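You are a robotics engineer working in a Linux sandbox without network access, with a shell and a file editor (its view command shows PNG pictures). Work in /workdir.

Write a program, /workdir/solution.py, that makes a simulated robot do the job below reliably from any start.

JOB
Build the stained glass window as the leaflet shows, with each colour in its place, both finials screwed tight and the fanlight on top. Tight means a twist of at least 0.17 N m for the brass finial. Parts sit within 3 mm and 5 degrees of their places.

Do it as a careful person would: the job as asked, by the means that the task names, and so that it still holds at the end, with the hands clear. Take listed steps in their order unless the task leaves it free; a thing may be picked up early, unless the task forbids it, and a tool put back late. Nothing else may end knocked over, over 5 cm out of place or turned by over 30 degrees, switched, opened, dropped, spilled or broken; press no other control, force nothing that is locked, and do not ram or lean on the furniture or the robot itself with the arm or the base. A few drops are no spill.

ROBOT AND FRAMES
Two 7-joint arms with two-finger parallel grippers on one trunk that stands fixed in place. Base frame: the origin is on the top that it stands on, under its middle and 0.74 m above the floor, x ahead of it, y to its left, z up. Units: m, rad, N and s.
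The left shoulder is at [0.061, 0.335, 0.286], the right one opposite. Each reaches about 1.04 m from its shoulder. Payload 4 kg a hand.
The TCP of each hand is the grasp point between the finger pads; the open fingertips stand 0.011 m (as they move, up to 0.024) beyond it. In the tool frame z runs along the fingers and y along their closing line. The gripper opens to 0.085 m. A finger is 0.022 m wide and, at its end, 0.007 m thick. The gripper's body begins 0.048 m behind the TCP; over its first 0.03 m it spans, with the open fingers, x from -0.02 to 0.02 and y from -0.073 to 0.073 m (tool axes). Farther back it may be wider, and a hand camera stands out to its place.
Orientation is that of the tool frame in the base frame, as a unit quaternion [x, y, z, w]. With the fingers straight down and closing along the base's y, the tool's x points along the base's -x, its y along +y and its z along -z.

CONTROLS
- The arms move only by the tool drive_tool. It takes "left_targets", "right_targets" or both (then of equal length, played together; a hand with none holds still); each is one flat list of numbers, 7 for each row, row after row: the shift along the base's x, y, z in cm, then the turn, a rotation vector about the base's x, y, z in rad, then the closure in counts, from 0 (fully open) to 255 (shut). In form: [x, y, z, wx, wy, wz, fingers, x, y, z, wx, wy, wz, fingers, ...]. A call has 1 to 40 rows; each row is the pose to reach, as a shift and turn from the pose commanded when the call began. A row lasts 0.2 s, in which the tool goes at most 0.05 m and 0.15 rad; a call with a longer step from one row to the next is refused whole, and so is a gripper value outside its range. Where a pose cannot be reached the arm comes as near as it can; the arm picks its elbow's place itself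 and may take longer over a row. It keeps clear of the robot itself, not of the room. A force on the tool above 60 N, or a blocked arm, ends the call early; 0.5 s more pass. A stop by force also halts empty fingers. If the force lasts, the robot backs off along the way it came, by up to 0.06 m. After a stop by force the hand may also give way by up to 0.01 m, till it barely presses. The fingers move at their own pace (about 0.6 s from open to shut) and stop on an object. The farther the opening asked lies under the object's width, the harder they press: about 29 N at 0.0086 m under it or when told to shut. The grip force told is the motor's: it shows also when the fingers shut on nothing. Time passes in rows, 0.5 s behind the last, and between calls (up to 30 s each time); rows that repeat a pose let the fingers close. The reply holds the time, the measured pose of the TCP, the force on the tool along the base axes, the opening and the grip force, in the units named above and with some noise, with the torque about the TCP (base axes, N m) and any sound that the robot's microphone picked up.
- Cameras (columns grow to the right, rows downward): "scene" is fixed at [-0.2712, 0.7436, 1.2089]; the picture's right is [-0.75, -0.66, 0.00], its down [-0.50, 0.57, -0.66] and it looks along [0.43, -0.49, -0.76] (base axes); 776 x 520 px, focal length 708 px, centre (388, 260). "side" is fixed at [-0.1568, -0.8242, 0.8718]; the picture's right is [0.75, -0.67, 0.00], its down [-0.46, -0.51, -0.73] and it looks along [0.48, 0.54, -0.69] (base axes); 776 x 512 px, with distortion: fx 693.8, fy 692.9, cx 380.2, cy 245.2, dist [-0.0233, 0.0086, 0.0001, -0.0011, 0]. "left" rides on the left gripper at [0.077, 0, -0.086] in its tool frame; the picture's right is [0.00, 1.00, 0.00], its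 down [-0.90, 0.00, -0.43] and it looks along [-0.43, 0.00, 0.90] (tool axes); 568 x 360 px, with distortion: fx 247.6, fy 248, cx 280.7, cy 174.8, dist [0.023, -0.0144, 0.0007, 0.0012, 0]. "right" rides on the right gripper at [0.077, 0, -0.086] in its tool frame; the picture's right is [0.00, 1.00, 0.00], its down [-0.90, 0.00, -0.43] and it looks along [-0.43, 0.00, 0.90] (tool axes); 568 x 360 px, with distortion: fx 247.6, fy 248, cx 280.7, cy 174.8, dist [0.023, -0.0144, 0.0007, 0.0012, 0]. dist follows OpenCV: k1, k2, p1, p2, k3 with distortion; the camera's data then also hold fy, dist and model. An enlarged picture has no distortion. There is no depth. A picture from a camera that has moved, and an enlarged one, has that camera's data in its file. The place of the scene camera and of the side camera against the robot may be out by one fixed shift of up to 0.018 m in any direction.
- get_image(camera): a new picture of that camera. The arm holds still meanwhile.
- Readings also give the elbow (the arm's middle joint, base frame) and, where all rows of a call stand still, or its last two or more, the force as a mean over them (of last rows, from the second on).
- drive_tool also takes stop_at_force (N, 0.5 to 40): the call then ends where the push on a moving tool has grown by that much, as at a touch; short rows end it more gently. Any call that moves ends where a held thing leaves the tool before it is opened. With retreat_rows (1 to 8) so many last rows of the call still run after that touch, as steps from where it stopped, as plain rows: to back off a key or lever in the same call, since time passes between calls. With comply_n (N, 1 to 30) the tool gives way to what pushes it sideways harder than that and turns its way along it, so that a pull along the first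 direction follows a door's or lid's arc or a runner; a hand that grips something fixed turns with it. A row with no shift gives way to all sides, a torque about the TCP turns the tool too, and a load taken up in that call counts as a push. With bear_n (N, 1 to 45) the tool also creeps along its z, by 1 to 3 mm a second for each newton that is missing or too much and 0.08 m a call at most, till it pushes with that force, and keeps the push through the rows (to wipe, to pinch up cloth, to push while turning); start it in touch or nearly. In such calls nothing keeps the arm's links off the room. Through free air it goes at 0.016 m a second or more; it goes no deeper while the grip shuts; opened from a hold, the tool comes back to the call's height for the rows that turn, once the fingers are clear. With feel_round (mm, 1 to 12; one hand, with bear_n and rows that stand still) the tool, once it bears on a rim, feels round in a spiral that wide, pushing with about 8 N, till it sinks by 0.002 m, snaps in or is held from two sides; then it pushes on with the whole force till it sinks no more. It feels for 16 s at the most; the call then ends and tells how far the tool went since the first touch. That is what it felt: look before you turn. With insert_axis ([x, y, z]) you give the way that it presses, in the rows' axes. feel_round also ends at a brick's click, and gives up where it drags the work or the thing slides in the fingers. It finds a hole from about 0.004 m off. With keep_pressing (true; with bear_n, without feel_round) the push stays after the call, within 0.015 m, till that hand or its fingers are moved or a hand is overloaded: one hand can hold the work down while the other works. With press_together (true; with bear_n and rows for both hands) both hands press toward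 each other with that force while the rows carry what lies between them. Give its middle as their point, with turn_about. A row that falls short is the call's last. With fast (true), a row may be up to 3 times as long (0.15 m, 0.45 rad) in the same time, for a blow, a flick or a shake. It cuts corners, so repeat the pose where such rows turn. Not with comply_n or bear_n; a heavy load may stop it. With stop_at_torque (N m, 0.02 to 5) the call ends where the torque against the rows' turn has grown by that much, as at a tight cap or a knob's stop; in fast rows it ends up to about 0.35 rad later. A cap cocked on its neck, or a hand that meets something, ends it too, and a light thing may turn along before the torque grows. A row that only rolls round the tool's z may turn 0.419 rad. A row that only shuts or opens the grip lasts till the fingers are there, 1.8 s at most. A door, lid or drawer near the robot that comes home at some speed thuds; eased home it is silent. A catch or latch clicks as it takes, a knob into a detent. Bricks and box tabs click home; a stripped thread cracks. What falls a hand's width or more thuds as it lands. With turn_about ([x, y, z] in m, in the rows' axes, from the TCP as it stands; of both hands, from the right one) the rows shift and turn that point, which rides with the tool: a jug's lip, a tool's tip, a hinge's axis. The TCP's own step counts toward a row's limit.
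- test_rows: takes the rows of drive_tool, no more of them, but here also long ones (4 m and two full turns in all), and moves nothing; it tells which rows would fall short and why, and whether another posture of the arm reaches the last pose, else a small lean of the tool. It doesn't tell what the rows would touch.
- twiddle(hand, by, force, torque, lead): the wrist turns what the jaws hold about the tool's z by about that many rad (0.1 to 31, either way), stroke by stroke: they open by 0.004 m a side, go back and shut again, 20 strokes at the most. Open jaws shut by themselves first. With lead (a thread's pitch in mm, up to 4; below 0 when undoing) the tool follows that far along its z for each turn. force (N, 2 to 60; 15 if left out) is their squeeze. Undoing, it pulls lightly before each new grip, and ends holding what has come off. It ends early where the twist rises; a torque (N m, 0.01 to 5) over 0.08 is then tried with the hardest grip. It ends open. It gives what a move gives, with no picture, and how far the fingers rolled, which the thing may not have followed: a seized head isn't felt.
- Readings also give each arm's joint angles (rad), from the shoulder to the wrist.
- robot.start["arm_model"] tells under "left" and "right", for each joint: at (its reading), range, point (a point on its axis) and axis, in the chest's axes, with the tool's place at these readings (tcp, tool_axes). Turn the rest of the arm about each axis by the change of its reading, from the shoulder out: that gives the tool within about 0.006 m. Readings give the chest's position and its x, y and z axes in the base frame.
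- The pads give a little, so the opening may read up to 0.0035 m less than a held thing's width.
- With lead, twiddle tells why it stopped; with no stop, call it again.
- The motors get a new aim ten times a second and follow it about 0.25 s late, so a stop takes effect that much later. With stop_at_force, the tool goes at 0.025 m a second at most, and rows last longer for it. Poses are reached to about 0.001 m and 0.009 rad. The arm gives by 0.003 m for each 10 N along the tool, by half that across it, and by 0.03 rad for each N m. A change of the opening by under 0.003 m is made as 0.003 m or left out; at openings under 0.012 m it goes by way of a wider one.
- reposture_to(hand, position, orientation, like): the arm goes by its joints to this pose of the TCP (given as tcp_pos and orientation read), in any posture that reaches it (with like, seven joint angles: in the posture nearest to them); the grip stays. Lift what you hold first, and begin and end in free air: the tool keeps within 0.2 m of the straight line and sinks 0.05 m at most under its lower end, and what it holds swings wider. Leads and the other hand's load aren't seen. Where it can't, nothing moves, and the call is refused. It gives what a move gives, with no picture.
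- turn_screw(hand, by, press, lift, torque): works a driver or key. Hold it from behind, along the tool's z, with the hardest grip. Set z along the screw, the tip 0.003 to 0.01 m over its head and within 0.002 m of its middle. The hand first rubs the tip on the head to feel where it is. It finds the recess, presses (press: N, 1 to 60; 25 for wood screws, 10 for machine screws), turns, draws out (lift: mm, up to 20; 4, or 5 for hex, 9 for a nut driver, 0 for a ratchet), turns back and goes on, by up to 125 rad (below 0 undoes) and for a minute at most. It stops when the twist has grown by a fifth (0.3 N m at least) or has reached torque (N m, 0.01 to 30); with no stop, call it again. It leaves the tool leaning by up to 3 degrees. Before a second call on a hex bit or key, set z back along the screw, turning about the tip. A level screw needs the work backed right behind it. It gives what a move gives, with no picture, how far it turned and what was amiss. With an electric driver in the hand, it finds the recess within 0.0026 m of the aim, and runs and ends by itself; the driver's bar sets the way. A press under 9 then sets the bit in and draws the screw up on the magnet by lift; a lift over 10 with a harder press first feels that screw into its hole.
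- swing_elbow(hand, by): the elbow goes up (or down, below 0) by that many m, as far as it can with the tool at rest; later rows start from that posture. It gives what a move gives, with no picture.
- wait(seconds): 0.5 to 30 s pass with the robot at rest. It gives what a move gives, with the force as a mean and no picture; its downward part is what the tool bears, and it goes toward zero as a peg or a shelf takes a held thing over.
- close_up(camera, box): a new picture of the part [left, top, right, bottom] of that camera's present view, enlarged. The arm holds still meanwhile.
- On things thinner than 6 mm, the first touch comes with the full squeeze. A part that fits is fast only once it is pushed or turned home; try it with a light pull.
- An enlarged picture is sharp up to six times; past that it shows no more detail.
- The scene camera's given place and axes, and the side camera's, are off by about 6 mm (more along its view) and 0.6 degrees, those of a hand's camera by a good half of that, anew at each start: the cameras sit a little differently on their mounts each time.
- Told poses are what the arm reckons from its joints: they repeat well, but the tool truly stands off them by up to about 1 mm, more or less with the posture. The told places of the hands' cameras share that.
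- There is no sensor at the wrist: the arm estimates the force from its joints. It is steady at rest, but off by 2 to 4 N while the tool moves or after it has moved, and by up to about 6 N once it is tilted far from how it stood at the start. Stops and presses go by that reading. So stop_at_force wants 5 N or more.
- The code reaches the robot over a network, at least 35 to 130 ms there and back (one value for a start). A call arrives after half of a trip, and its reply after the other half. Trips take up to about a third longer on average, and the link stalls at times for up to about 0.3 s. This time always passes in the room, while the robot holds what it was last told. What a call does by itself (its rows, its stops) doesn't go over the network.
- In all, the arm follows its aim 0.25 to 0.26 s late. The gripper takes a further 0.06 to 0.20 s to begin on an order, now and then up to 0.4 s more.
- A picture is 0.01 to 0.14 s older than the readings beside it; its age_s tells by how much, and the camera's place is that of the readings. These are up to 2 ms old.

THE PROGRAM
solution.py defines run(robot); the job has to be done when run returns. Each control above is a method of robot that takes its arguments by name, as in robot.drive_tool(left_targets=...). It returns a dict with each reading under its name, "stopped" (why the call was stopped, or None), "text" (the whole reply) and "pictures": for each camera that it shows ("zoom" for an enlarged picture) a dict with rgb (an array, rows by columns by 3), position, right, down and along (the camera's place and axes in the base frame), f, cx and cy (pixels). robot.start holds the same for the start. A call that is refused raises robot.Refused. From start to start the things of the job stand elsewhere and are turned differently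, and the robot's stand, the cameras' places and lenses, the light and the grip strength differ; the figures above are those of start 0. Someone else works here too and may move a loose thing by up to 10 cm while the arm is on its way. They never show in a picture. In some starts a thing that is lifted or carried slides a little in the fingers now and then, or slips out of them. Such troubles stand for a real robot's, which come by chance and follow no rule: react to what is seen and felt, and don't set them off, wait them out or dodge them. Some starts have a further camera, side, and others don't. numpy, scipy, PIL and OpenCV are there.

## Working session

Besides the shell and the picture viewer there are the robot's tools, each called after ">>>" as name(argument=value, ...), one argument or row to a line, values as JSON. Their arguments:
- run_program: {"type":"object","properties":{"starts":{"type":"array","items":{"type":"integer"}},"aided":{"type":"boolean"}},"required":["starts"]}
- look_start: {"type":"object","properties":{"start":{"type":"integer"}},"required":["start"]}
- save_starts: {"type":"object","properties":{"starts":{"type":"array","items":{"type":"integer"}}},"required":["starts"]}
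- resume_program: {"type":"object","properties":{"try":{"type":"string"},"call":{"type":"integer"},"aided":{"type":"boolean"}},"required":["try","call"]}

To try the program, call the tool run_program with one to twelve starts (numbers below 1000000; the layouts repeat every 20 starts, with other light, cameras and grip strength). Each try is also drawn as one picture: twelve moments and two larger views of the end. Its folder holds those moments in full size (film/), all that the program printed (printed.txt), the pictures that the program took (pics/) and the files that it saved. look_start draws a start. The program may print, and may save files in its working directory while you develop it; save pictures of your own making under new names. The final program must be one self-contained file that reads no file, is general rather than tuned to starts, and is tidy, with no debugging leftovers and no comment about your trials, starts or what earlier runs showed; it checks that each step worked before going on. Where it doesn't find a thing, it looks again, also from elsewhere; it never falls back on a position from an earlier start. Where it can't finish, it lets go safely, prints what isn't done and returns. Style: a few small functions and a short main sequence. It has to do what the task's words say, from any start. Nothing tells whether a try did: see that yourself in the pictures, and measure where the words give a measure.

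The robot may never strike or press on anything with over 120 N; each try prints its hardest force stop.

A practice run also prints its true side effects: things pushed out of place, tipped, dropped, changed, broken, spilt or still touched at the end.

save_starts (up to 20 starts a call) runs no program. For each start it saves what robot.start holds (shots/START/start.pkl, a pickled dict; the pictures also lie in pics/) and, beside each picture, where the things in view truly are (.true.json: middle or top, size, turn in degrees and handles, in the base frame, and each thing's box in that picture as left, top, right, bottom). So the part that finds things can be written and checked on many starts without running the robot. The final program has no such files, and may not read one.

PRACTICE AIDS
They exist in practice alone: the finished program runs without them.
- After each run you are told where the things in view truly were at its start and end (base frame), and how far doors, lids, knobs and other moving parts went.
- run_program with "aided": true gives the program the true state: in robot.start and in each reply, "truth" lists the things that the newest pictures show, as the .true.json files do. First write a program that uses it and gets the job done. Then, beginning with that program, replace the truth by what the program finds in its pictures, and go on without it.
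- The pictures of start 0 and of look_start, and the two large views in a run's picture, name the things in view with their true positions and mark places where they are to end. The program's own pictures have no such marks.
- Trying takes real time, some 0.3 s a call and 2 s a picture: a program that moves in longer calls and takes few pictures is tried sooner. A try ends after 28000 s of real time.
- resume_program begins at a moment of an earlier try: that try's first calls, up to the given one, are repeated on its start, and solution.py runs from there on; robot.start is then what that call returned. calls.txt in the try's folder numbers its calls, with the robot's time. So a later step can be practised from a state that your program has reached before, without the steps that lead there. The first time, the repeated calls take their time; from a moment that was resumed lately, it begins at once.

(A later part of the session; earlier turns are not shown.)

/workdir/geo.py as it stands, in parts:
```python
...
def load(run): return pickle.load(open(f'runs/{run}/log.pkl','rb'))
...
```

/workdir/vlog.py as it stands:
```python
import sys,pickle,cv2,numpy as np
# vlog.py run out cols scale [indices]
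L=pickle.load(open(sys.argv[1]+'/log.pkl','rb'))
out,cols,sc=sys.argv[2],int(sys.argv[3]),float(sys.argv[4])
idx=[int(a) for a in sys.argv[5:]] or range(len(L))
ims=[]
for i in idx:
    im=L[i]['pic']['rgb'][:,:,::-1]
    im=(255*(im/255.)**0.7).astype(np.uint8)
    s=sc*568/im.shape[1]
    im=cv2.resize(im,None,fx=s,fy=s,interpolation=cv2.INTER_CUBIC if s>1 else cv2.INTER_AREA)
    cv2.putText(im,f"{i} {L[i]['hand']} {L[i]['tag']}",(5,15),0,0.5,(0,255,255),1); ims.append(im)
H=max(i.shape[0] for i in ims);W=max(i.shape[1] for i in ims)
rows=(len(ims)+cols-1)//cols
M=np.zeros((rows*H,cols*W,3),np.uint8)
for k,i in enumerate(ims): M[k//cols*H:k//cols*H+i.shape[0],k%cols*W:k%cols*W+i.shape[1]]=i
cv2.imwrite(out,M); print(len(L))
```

View /workdir/tmp/a.png

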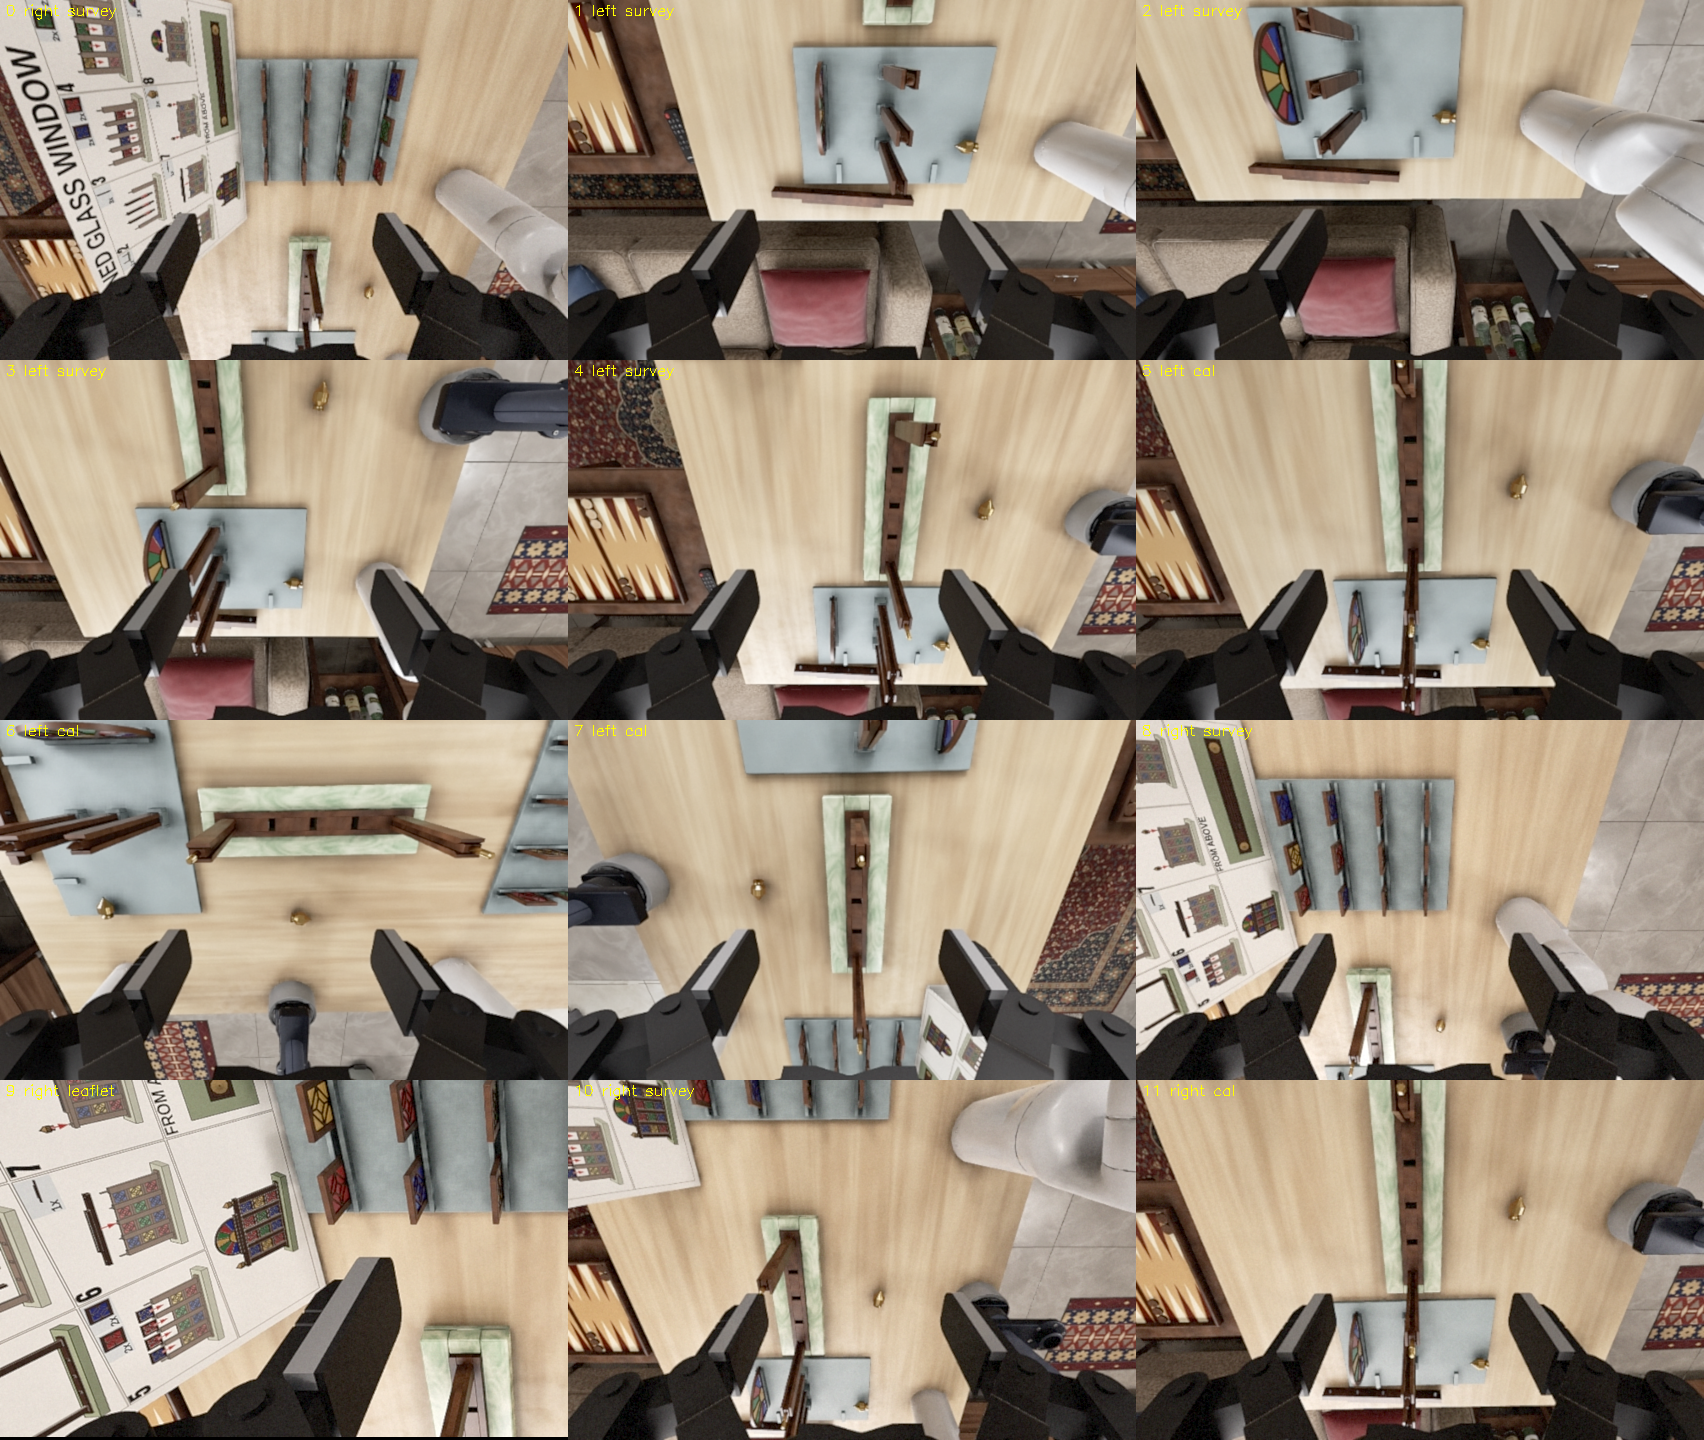

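```bash
cd /workdir && cat > tmp/lf.py <<'E'
import pickle,cv2,numpy as np
ims=[]
for i in (0,1,3,4,7,8,9):
    L=pickle.load(open(f'runs/011_start{i}/log.pkl','rb'))
    e=[x for x in L if x['tag']=='leaflet'][0]
    im=e['pic']['rgb'][:,:,::-1]
    im=cv2.rotate(im[:350,:400],cv2.ROTATE_90_CLOCKWISE)
    im=cv2.resize(im,None,fx=1.3,fy=1.3,interpolation=cv2.INTER_CUBIC)
    cv2.putText(im,str(i),(5,25),0,1,(0,0,255),2); ims.append(im)
ims.append(ims[0]*0)
cv2.imwrite('tmp/a.png',np.vstack([np.hstack(ims[:4]),np.hstack(ims[4:])]))
E
python3 tmp/lf.py
```

```text
(no output)
```

View /workdir/tmp/a.png

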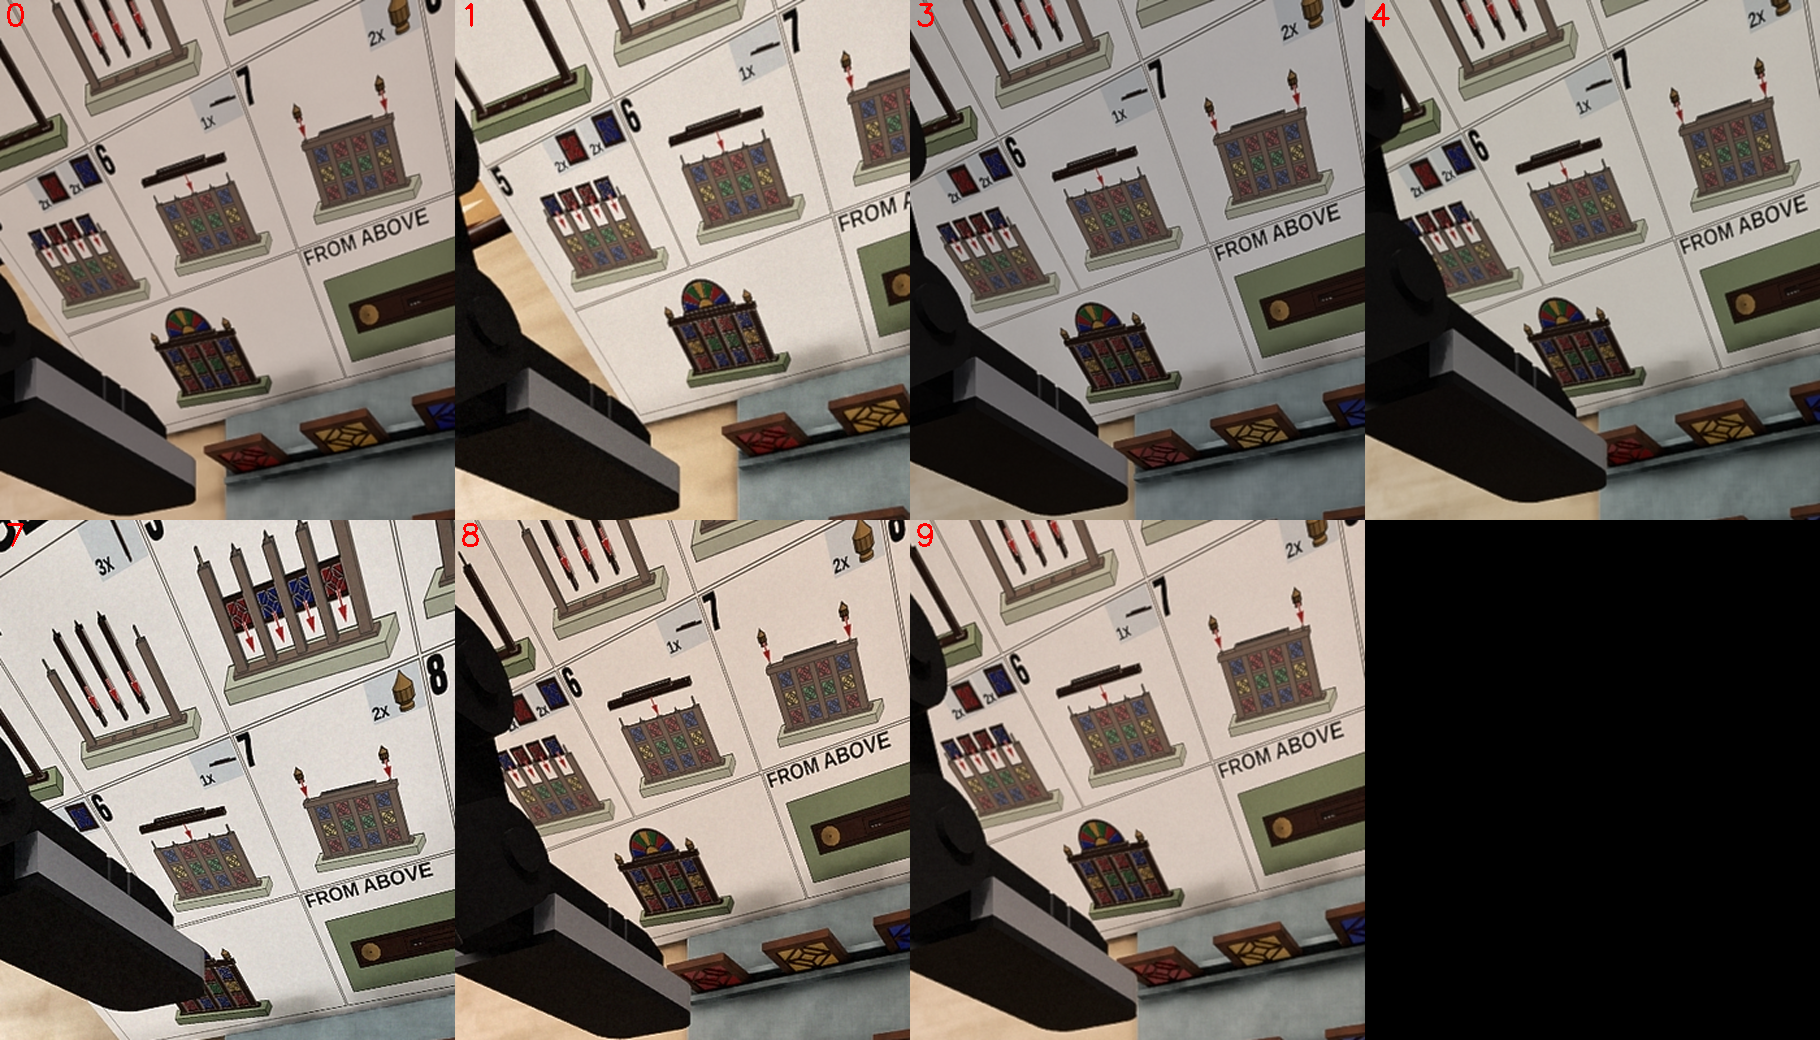

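```bash
cd /workdir && grep -v '^$' runs/011_start9/printed.txt | cut -c1-150 | sed -n '1,3p;13,16p;25,34p'; python3 - <<'E'
import pickle,json,glob
L=pickle.load(open('runs/011_start9/log.pkl','rb'))
for e in L:
    if 'truth' in e: print(e['tag'],[(t['name'][:9],t['centre']) for t in e['truth'] if 'pane' not in t['name']][:4])
print(L[0]['truth'][0])
E
```

```text
hover 55.0 [([0.0, 1.0, -146.0], -90.0, 0, 0.0414), ([0.0, -0.0, -85.0], -90.0, 90, 0.0248)]  
down 56.1 [([-0.0, -0.0, -66.0], -90.0, 0, 0.0414), ([-0.0, -0.0, -35.0], -90.0, 90, 0.0248)]  
GRIP 57.8 [([-0.0, -0.0, -66.0], -90.0, 0, 0.0181), ([-0.0, -0.0, -35.0], -90.0, 89, 0.0059)]  
hover 73.9 [([0.0, 0.0, -145.0], -90.0, 0, 0.0422), ([1.0, 0.0, -85.0], -90.0, 90, 0.0248)]  
down 75.0 [([0.0, -0.0, -65.0], -90.0, 0, 0.0422), ([-1.0, -1.0, -34.0], -90.0, 90, 0.0248)]  
GRIP 76.7 [([0.0, 0.0, -66.0], -90.0, 0, 0.0181), ([-1.0, -1.0, -35.0], -90.0, 89, 0.0059)]  
lift 77.5 [([1.0, -1.0, -66.0], -90.0, 0, 0.0181), ([-1.0, -1.0, -35.0], -90.0, 89, 0.0059)]  
hover 94.5 [([1.0, -1.0, -146.0], -90.0, 0, 0.0422), ([0.0, 1.0, -85.0], -90.0, 90, 0.0248)]  
down 95.7 [([-1.0, -0.0, -66.0], -90.0, 0, 0.0422), ([1.0, -0.0, -35.0], -90.0, 90, 0.0248)]  
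GRIP 97.1 [([-0.0, -0.0, -66.0], -90.0, 0, 0.0181), ([1.0, -0.0, -35.0], -90.0, 91, 0.0059)]  
lift 98.4 [([0.0, 0.0, -67.0], -90.0, 0, 0.0181), ([-4.0, 2.0, -66.0], -90.0, 99, 0.0)] stopped in row 1 (right hand): the held thing left the tool; t
up 99.2 [([0.0, -0.0, -66.0], -90.0, 0, 0.0181), ([-4.0, 2.0, -92.0], -90.0, 99, 0.0)] stopped in row 1 (right hand): the held thing left the tool; th
out 101.2 [([-0.0, 39.0, -49.0], -90.0, 49, 0.0181), ([0.0, -168.0, -92.0], -90.0, 90, 0.0)]  
back 103.2 [([-0.0, 38.0, -51.0], -90.0, 48, 0.0181), ([-4.0, 2.0, -92.0], -90.0, 99, 0.0)]  
over 104.0 [([0.0, 38.0, -50.0], -90.0, 48, 0.0181), ([-4.0, 2.0, -65.0], -90.0, 99, 0.0)]  
trim 104.8 [([0.0, 38.0, -50.0], -90.0, 48, 0.0181), ([-4.0, 2.0, -65.0], -90.0, 99, 0.0)]  
in 105.9 [([-1.0, 38.0, -51.0], -90.0, 48, 0.0181), ([-4.0, 2.0, -63.0], -90.0, 99, 0.0)] stopped in row 2 (left hand): the force on the tool changed 
survey [('orosi win', [0.38, 0.02, 0.103]), ('grooved b', [0.39, 0.37, 0.102]), ('grooved b', [0.39, 0.31, 0.102]), ('grooved b', [0.39, 0.25, 0.102])]
survey [('orosi win', [0.38, 0.02, 0.103]), ('grooved b', [0.39, 0.37, 0.102]), ('grooved b', [0.39, 0.31, 0.102]), ('grooved b', [0.39, 0.25, 0.102])]
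survey [('orosi win', [0.38, 0.02, 0.103]), ('grooved b', [0.39, 0.37, 0.102]), ('grooved b', [0.39, 0.31, 0.102]), ('grooved b', [0.39, 0.25, 0.102])]
survey [('orosi win', [0.38, 0.02, 0.103]), ('grooved b', [0.39, 0.37, 0.102]), ('grooved b', [0.39, 0.31, 0.102]), ('grooved b', [0.39, 0.25, 0.102])]
survey [('orosi win', [0.38, 0.02, 0.103]), ('grooved b', [0.39, 0.37, 0.102]), ('grooved b', [0.39, 0.31, 0.102]), ('grooved b', [0.39, 0.25, 0.102])]
cal [('orosi win', [0.38, 0.02, 0.103]), ('grooved b', [0.39, 0.37, 0.102]), ('grooved b', [0.39, 0.31, 0.102]), ('grooved b', [0.39, 0.25, 0.102])]
cal [('orosi win', [0.38, 0.02, 0.103]), ('grooved b', [0.39, 0.37, 0.102]), ('grooved b', [0.39, 0.31, 0.102]), ('grooved b', [0.39, 0.25, 0.102])]
cal [('orosi win', [0.38, 0.02, 0.103]), ('grooved b', [0.39, 0.37, 0.102]), ('grooved b', [0.39, 0.31, 0.102]), ('grooved b', [0.39, 0.25, 0.102])]
survey [('orosi win', [0.38, 0.02, 0.103]), ('grooved b', [0.39, 0.37, 0.102]), ('grooved b', [0.39, 0.31, 0.102]), ('grooved b', [0.39, 0.25, 0.102])]
survey [('orosi win', [0.38, 0.02, 0.103]), ('grooved b', [0.39, 0.37, 0.102]), ('grooved b', [0.39, 0.31, 0.102]), ('grooved b', [0.39, 0.25, 0.102])]
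cal [('orosi win', [0.38, 0.02, 0.103]), ('grooved b', [0.39, 0.37, 0.102]), ('grooved b', [0.39, 0.31, 0.102]), ('grooved b', [0.39, 0.25, 0.102])]
cal [('orosi win', [0.38, 0.02, 0.103]), ('grooved b', [0.39, 0.37, 0.102]), ('grooved b', [0.39, 0.31, 0.102]), ('grooved b', [0.39, 0.25, 0.102])]
cal [('orosi win', [0.38, 0.02, 0.103]), ('grooved b', [0.39, 0.37, 0.102]), ('grooved b', [0.39, 0.31, 0.102]), ('grooved b', [0.39, 0.25, 0.102])]
{'name': 'orosi window frame', 'centre': [0.38, 0.02, 0.103], 'size': [0.33, 0.1, 0.206], 'yaw': -90.0, 'tilt': 0, 'foot_top_z': [0.0, 0.206]}
```

View /workdir/runs/011_start9/film.png

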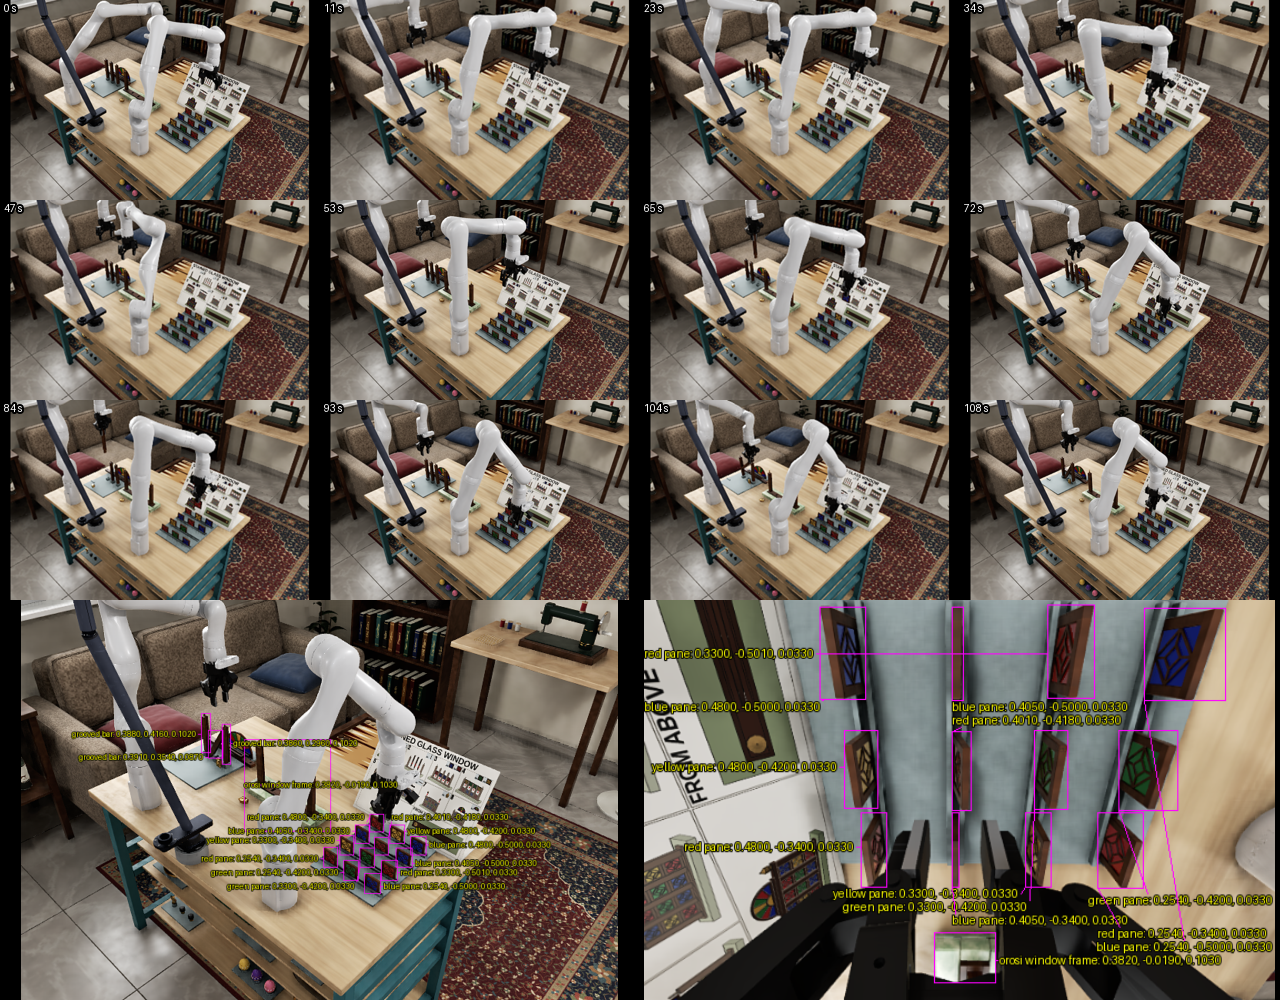

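```bash
cd /workdir
python3 - <<'E'
import pickle,json,glob,numpy as np
from scipy.spatial.transform import Rotation as Rot
np.set_printoptions(precision=2,suppress=True,linewidth=200)
for i in range(20):
    s=pickle.load(open(f'shots/{i}/start.pkl','rb'))
    T={}
    for f in glob.glob(f'shots/{i}/**/*.true.json',recursive=True):
        j=json.load(open(f)); j=j if isinstance(j,list) else j.get('things',j)
        for t in j: T[(t['name'],tuple(t['centre']))]=t
    P=np.array([k[1] for k in T if 'pane' in k[0]]);B=np.array([k[1] for k in T if 'bar' in k[0]]);F=[(k[1][:2],T[k]['yaw']) for k in T if 'frame' in k[0]]
    print(i,F,'bars',B[:,:2].mean(0),'rack',P[:,:2].min(0),P[:,:2].max(0),len(P),'L',np.array(s['left_tcp_pos']),np.array(s['left_joint angles'])[[0,2,4,6]],'R',np.array(s['right_tcp_pos']),np.array(s['right_joint angles'])[[0,2,4,6]])
m=s['arm_model']
print({k:(v if k not in('left','right') else '..') for k,v in m.items()})
print(m['left']); print([j['range'] for j in m['right']['joints']] if 'joints' in m['right'] else '')
E
```

```text
0 [((0.391, 0.028), -90.0)] bars [0.39 0.31] rack [ 0.25 -0.5 ] [ 0.48 -0.34] 12 L [0.54 0.09 0.31] [ 0.23 -0.49  0.27  2.48] R [ 0.31 -0.72  0.26] [-1.22 -0.32  0.14 -2.26]
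1 [((0.38, -0.03), -90.0)] bars [0.39 0.26] rack [ 0.26 -0.55] [ 0.48 -0.39] 12 L [0.46 0.01 0.36] [ 0.68  0.01 -0.    2.47] R [ 0.46 -0.4   0.36] [ 0.59  1.1  -0.28 -2.65]
2 [((0.393, 0.028), -93.0)] bars [0.39 0.31] rack [ 0.26 -0.5 ] [ 0.48 -0.34] 12 L [0.54 0.08 0.31] [ 0.26 -0.46  0.26  2.48] R [ 0.38 -0.26  0.35] [2.12 1.31 0.51 2.29]
3 [((0.38, 0.02), -90.0)] bars [0.39 0.31] rack [ 0.25 -0.5 ] [ 0.48 -0.34] 12 L [0.46 0.02 0.36] [ 0.47 -0.34  0.16  2.37] R [ 0.52 -0.49  0.29] [ 0.19  0.91 -0.43 -2.44]
4 [((0.391, 0.025), -89.0)] bars [0.39 0.31] rack [ 0.25 -0.5 ] [ 0.48 -0.34] 12 L [0.46 0.03 0.36] [ 0.6  -0.08  0.03  2.48] R [ 0.54 -0.41  0.29] [ 0.4   0.97 -0.45 -2.59]
5 [((0.38, 0.02), -90.0)] bars [0.39 0.31] rack [ 0.25 -0.5 ] [ 0.48 -0.34] 12 L [0.46 0.05 0.36] [ 0.51 -0.17  0.07  2.48] R [ 0.45 -0.3   0.32] [-0.79 -1.49  0.6   2.44]
6 [((0.38, 0.02), -90.0)] bars [0.39 0.31] rack [ 0.26 -0.5 ] [ 0.48 -0.34] 12 L [0.54 0.05 0.3 ] [ 0.35 -0.37  0.22  2.48] R [ 0.39 -0.25  0.36] [2.15 1.35 0.48 2.32]
7 [((0.28, 0.02), -90.0)] bars [0.29 0.31] rack [ 0.17 -0.5 ] [ 0.39 -0.34] 12 L [ 0.46 -0.04  0.37] [ 0.79  0.11 -0.06  2.44] R [ 0.48 -0.44  0.32] [ 0.5   1.16 -0.41 -2.48]
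8 [((0.391, 0.026), -91.0)] bars [0.39 0.31] rack [ 0.25 -0.5 ] [ 0.48 -0.34] 12 L [0.45 0.08 0.31] [ 0.33 -0.36  0.14  2.45] R [ 0.53 -0.48  0.29] [ 0.21  0.92 -0.44 -2.45]
9 [((0.38, 0.02), -90.0)] bars [0.39 0.31] rack [ 0.25 -0.5 ] [ 0.48 -0.34] 12 L [0.54 0.01 0.29] [ 0.47 -0.28  0.18  2.45] R [ 0.5  -0.45  0.27] [ 0.33  0.94 -0.41 -2.5 ]
10 [((0.385, 0.019), -89.0)] bars [0.39 0.31] rack [ 0.25 -0.5 ] [ 0.48 -0.34] 12 L [0.46 0.06 0.36] [ 0.47 -0.23  0.09  2.46] R [ 0.43 -0.34  0.3 ] [2.09 1.39 0.71 2.36]
11 [((0.387, 0.02), -89.0)] bars [0.39 0.31] rack [ 0.25 -0.5 ] [ 0.48 -0.34] 12 L [0.37 0.07 0.36] [ 0.48 -0.27  0.06  2.39] R [ 0.4  -0.37  0.3 ] [1.95 1.32 0.68 2.43]
12 [((0.38, 0.02), -90.0)] bars [0.39 0.31] rack [ 0.25 -0.5 ] [ 0.48 -0.34] 12 L [0.54 0.06 0.31] [ 0.3  -0.43  0.25  2.48] R [ 0.4  -0.37  0.34] [1.89 1.29 0.61 2.51]
13 [((0.33, 0.02), -90.0)] bars [0.34 0.31] rack [ 0.2 -0.5] [ 0.43 -0.34] 12 L [0.46 0.   0.36] [ 0.71  0.04 -0.02  2.47] R [ 0.44 -0.32  0.32] [-0.91 -1.61  0.65  2.42]
14 [((0.38, 0.02), -90.0)] bars [0.39 0.31] rack [ 0.25 -0.5 ] [ 0.48 -0.34] 12 L [0.46 0.06 0.37] [ 0.42 -0.3   0.12  2.45] R [ 0.51 -0.4   0.26] [ 0.48  0.98 -0.43 -2.59]
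15 [((0.38, 0.02), -90.0)] bars [0.39 0.31] rack [ 0.26 -0.5 ] [ 0.48 -0.34] 12 L [0.54 0.05 0.3 ] [ 0.33 -0.41  0.24  2.47] R [ 0.37 -0.27  0.36] [2.05 1.25 0.5  2.31]
16 [((0.38, 0.02), -90.0)] bars [0.39 0.31] rack [ 0.25 -0.5 ] [ 0.48 -0.34] 12 L [0.45 0.08 0.34] [ 0.34 -0.34  0.13  2.47] R [ 0.45 -0.31  0.28] [-0.83 -1.57  0.72  2.33]
17 [((0.38, 0.02), -90.0)] bars [0.39 0.31] rack [ 0.25 -0.5 ] [ 0.48 -0.34] 12 L [0.46 0.04 0.37] [ 0.53 -0.16  0.07  2.46] R [ 0.46 -0.36  0.29] [ 0.78  1.21 -0.37 -2.66]
18 [((0.394, 0.025), -87.0)] bars [0.39 0.31] rack [ 0.25 -0.5 ] [ 0.48 -0.34] 12 L [0.45 0.08 0.35] [ 0.35 -0.34  0.13  2.47] R [ 0.46 -0.3   0.27] [-0.78 -1.52  0.72  2.32]
19 [((0.38, 0.02), -90.0)] bars [0.39 0.31] rack [ 0.27 -0.5 ] [ 0.49 -0.34] 12 L [0.46 0.05 0.36] [ 0.5  -0.17  0.07  2.48] R [ 0.39 -0.38  0.35] [1.86 1.27 0.59 2.54]
{'left': '..', 'right': '..'}
{'at': [0.50527, 0.42307, -0.17069, 1.14249, 0.06929, 1.58301, 2.48029], 'range': [[-3.05433, 3.05433], [-2.19911, 2.19911], [-3.05433, 3.05433], [0.03491, 2.53073], [-3.05433, 3.05433], [-2.04204, 2.04204], [-3.05433, 3.05433]], 'point': [[0.06, 0.33, -0.1283], [0.0626, 0.3347, 0.0], [0.1413, 0.2985, 0.1919], [0.2129, 0.2517, 0.3842], [0.3736, 0.1188, 0.3868], [0.4572, 0.0537, 0.388], [0.4568, 0.0536, 0.2205]], 'axis': [[0.0, 0.0, -1.0], [0.484, 0.875, 0.0], [0.3592, -0.1987, 0.9119], [0.6125, 0.7874, -0.0697], [0.7897, -0.6134, 0.0108], [0.6134, 0.7897, -0.0005], [-0.0015, 0.0005, -1.0]], 'slides': [False, False, False, False, False, False, False], 'tcp': [0.4566, 0.0537, 0.0785], 'tool_axes': [[-1.0, -0.001, 0.0015], [-0.001, 1.0, 0.0005], [-0.0015, 0.0005, -1.0]]}
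```

```bash
cd /workdir && for r in 004 005 006 007 008 009 010; do python3 - <<E
import pickle
L=pickle.load(open('runs/${r}_start0/log.pkl','rb'))
print('$r',' '.join(f"{i}:{e['hand'][0]}:{e['tag']}" for i,e in enumerate(L)))
E
done; python3 - <<'E'
import pickle
L=pickle.load(open('runs/009_start0/log.pkl','rb'))
for e in L[:3]: print({k:v for k,v in e['pic'].items() if k!='rgb'}, e.get('box'))
E
```

```text
004 0:l:frame 1:l: 2:l:top 3:l: 4:l:top 5:l: 6:l:top 7:l: 8:l:bartop 9:l:barfoot 10:l: 11:l:bartop 12:l: 13:l: 14:l:post 15:l:bar 16:l: 17:l:fin 18:l: 19:l:rail 20:r: 21:r:pane
005 0:l:cal 1:l:cal 2:l:cal 3:l:cal 4:l:cal 5:l:cal 6:l:cal 7:l:post 8:l:post 9:l:sill 10:l:cal 11:l:post 12:l:bar 13:l:barfoot 14:l:fan 15:l:cal 16:l:cal 17:l:pre 18:l:grip 19:l:held 20:l:tip 21:r: 22:r: 23:r:tip 24:r: 25:r:tip 26:r: 27:r:tip 28:r: 29:r:tip 30:r:fin 31:r:socket
006 0:r: 1:r:tip 2:r:tip 3:r:tip 4:l: 5:l:tip 6:r:ins 7:r:ins 8:r:ins 9:r:ins 10:r:ins
007 0:l: 1:r:grip 2:r:above 3:r: 4:r:down 5:l: 6:s: 7:s: 8:r:grip 9:r:above 10:r: 11:r:down 12:l: 13:s: 14:s: 15:l:
008 0:l:rail 1:l:rail 2:l: 3:l: 4:l: 5:l:rail 6:l: 7:l: 8:l:fan 9:l: 10:l:fan 11:l: 12:l:fin 13:l: 14:l:fin 15:l:
009 0:l:rail 1:l:rail 2:r: 3:s: 4:s: 5:l:rail 6:l: 7:s: 8:s: 9:l:fin 10:l:fin 11:l: 12:l: 13:l: 14:s:
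010 0:l: 1:l: 2:l: 3:l: 4:l:fan 5:l:fan 6:l: 7:l: 8:s:
{'position': array([0.4218, 0.4338, 0.1273]), 'right': array([-0.3289, -0.9443, -0.0091]), 'down': array([-0.876 ,  0.3015,  0.3763]), 'along': array([-0.3527,  0.1318, -0.9265]), 'f': 247.6, 'cx': 280.7, 'cy': 174.8, 'fy': 248.0, 'dist': array([ 0.023 , -0.0144,  0.0007,  0.0012,  0.    ]), 'model': 'radial', 'age_s': 0.039} None
{'position': array([0.45  , 0.3233, 0.3657]), 'right': array([-1.    , -0.0037,  0.0039]), 'down': array([-0.0016,  0.9013,  0.4332]), 'along': array([-0.0051,  0.4331, -0.9013]), 'f': 247.6, 'cx': 280.7, 'cy': 174.8, 'fy': 248.0, 'dist': array([ 0.023 , -0.0144,  0.0007,  0.0012,  0.    ]), 'model': 'radial', 'age_s': 0.02} None
{'position': array([ 0.5768, -0.0987,  0.4275]), 'right': array([ 0.3412, -0.94  ,  0.0025]), 'down': array([-0.9063, -0.3282,  0.2663]), 'along': array([-0.2495, -0.0932, -0.9639]), 'f': 247.6, 'cx': 280.7, 'cy': 174.8, 'fy': 248.0, 'dist': array([ 0.023 , -0.0144,  0.0007,  0.0012,  0.    ]), 'model': 'radial', 'age_s': 0.024} None
```

```bash
cd /workdir && python3 vlog.py runs/008_start0 tmp/a.png 3 1 0 5 8 10 12 14 >/dev/null; python3 vlog.py runs/005_start0 tmp/b.png 3 1 7 9 12 19 23 30 > /dev/null; python3 vlog.py runs/007_start0 tmp/c.png 3 1 2 3 15 >/dev/null; python3 -c "
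import cv2,numpy as np
cv2.imwrite('tmp/a.png',np.vstack([cv2.imread('tmp/%s.png'%k)[:,:1704] for k in 'abc']))"
```

```text
(no output)
```

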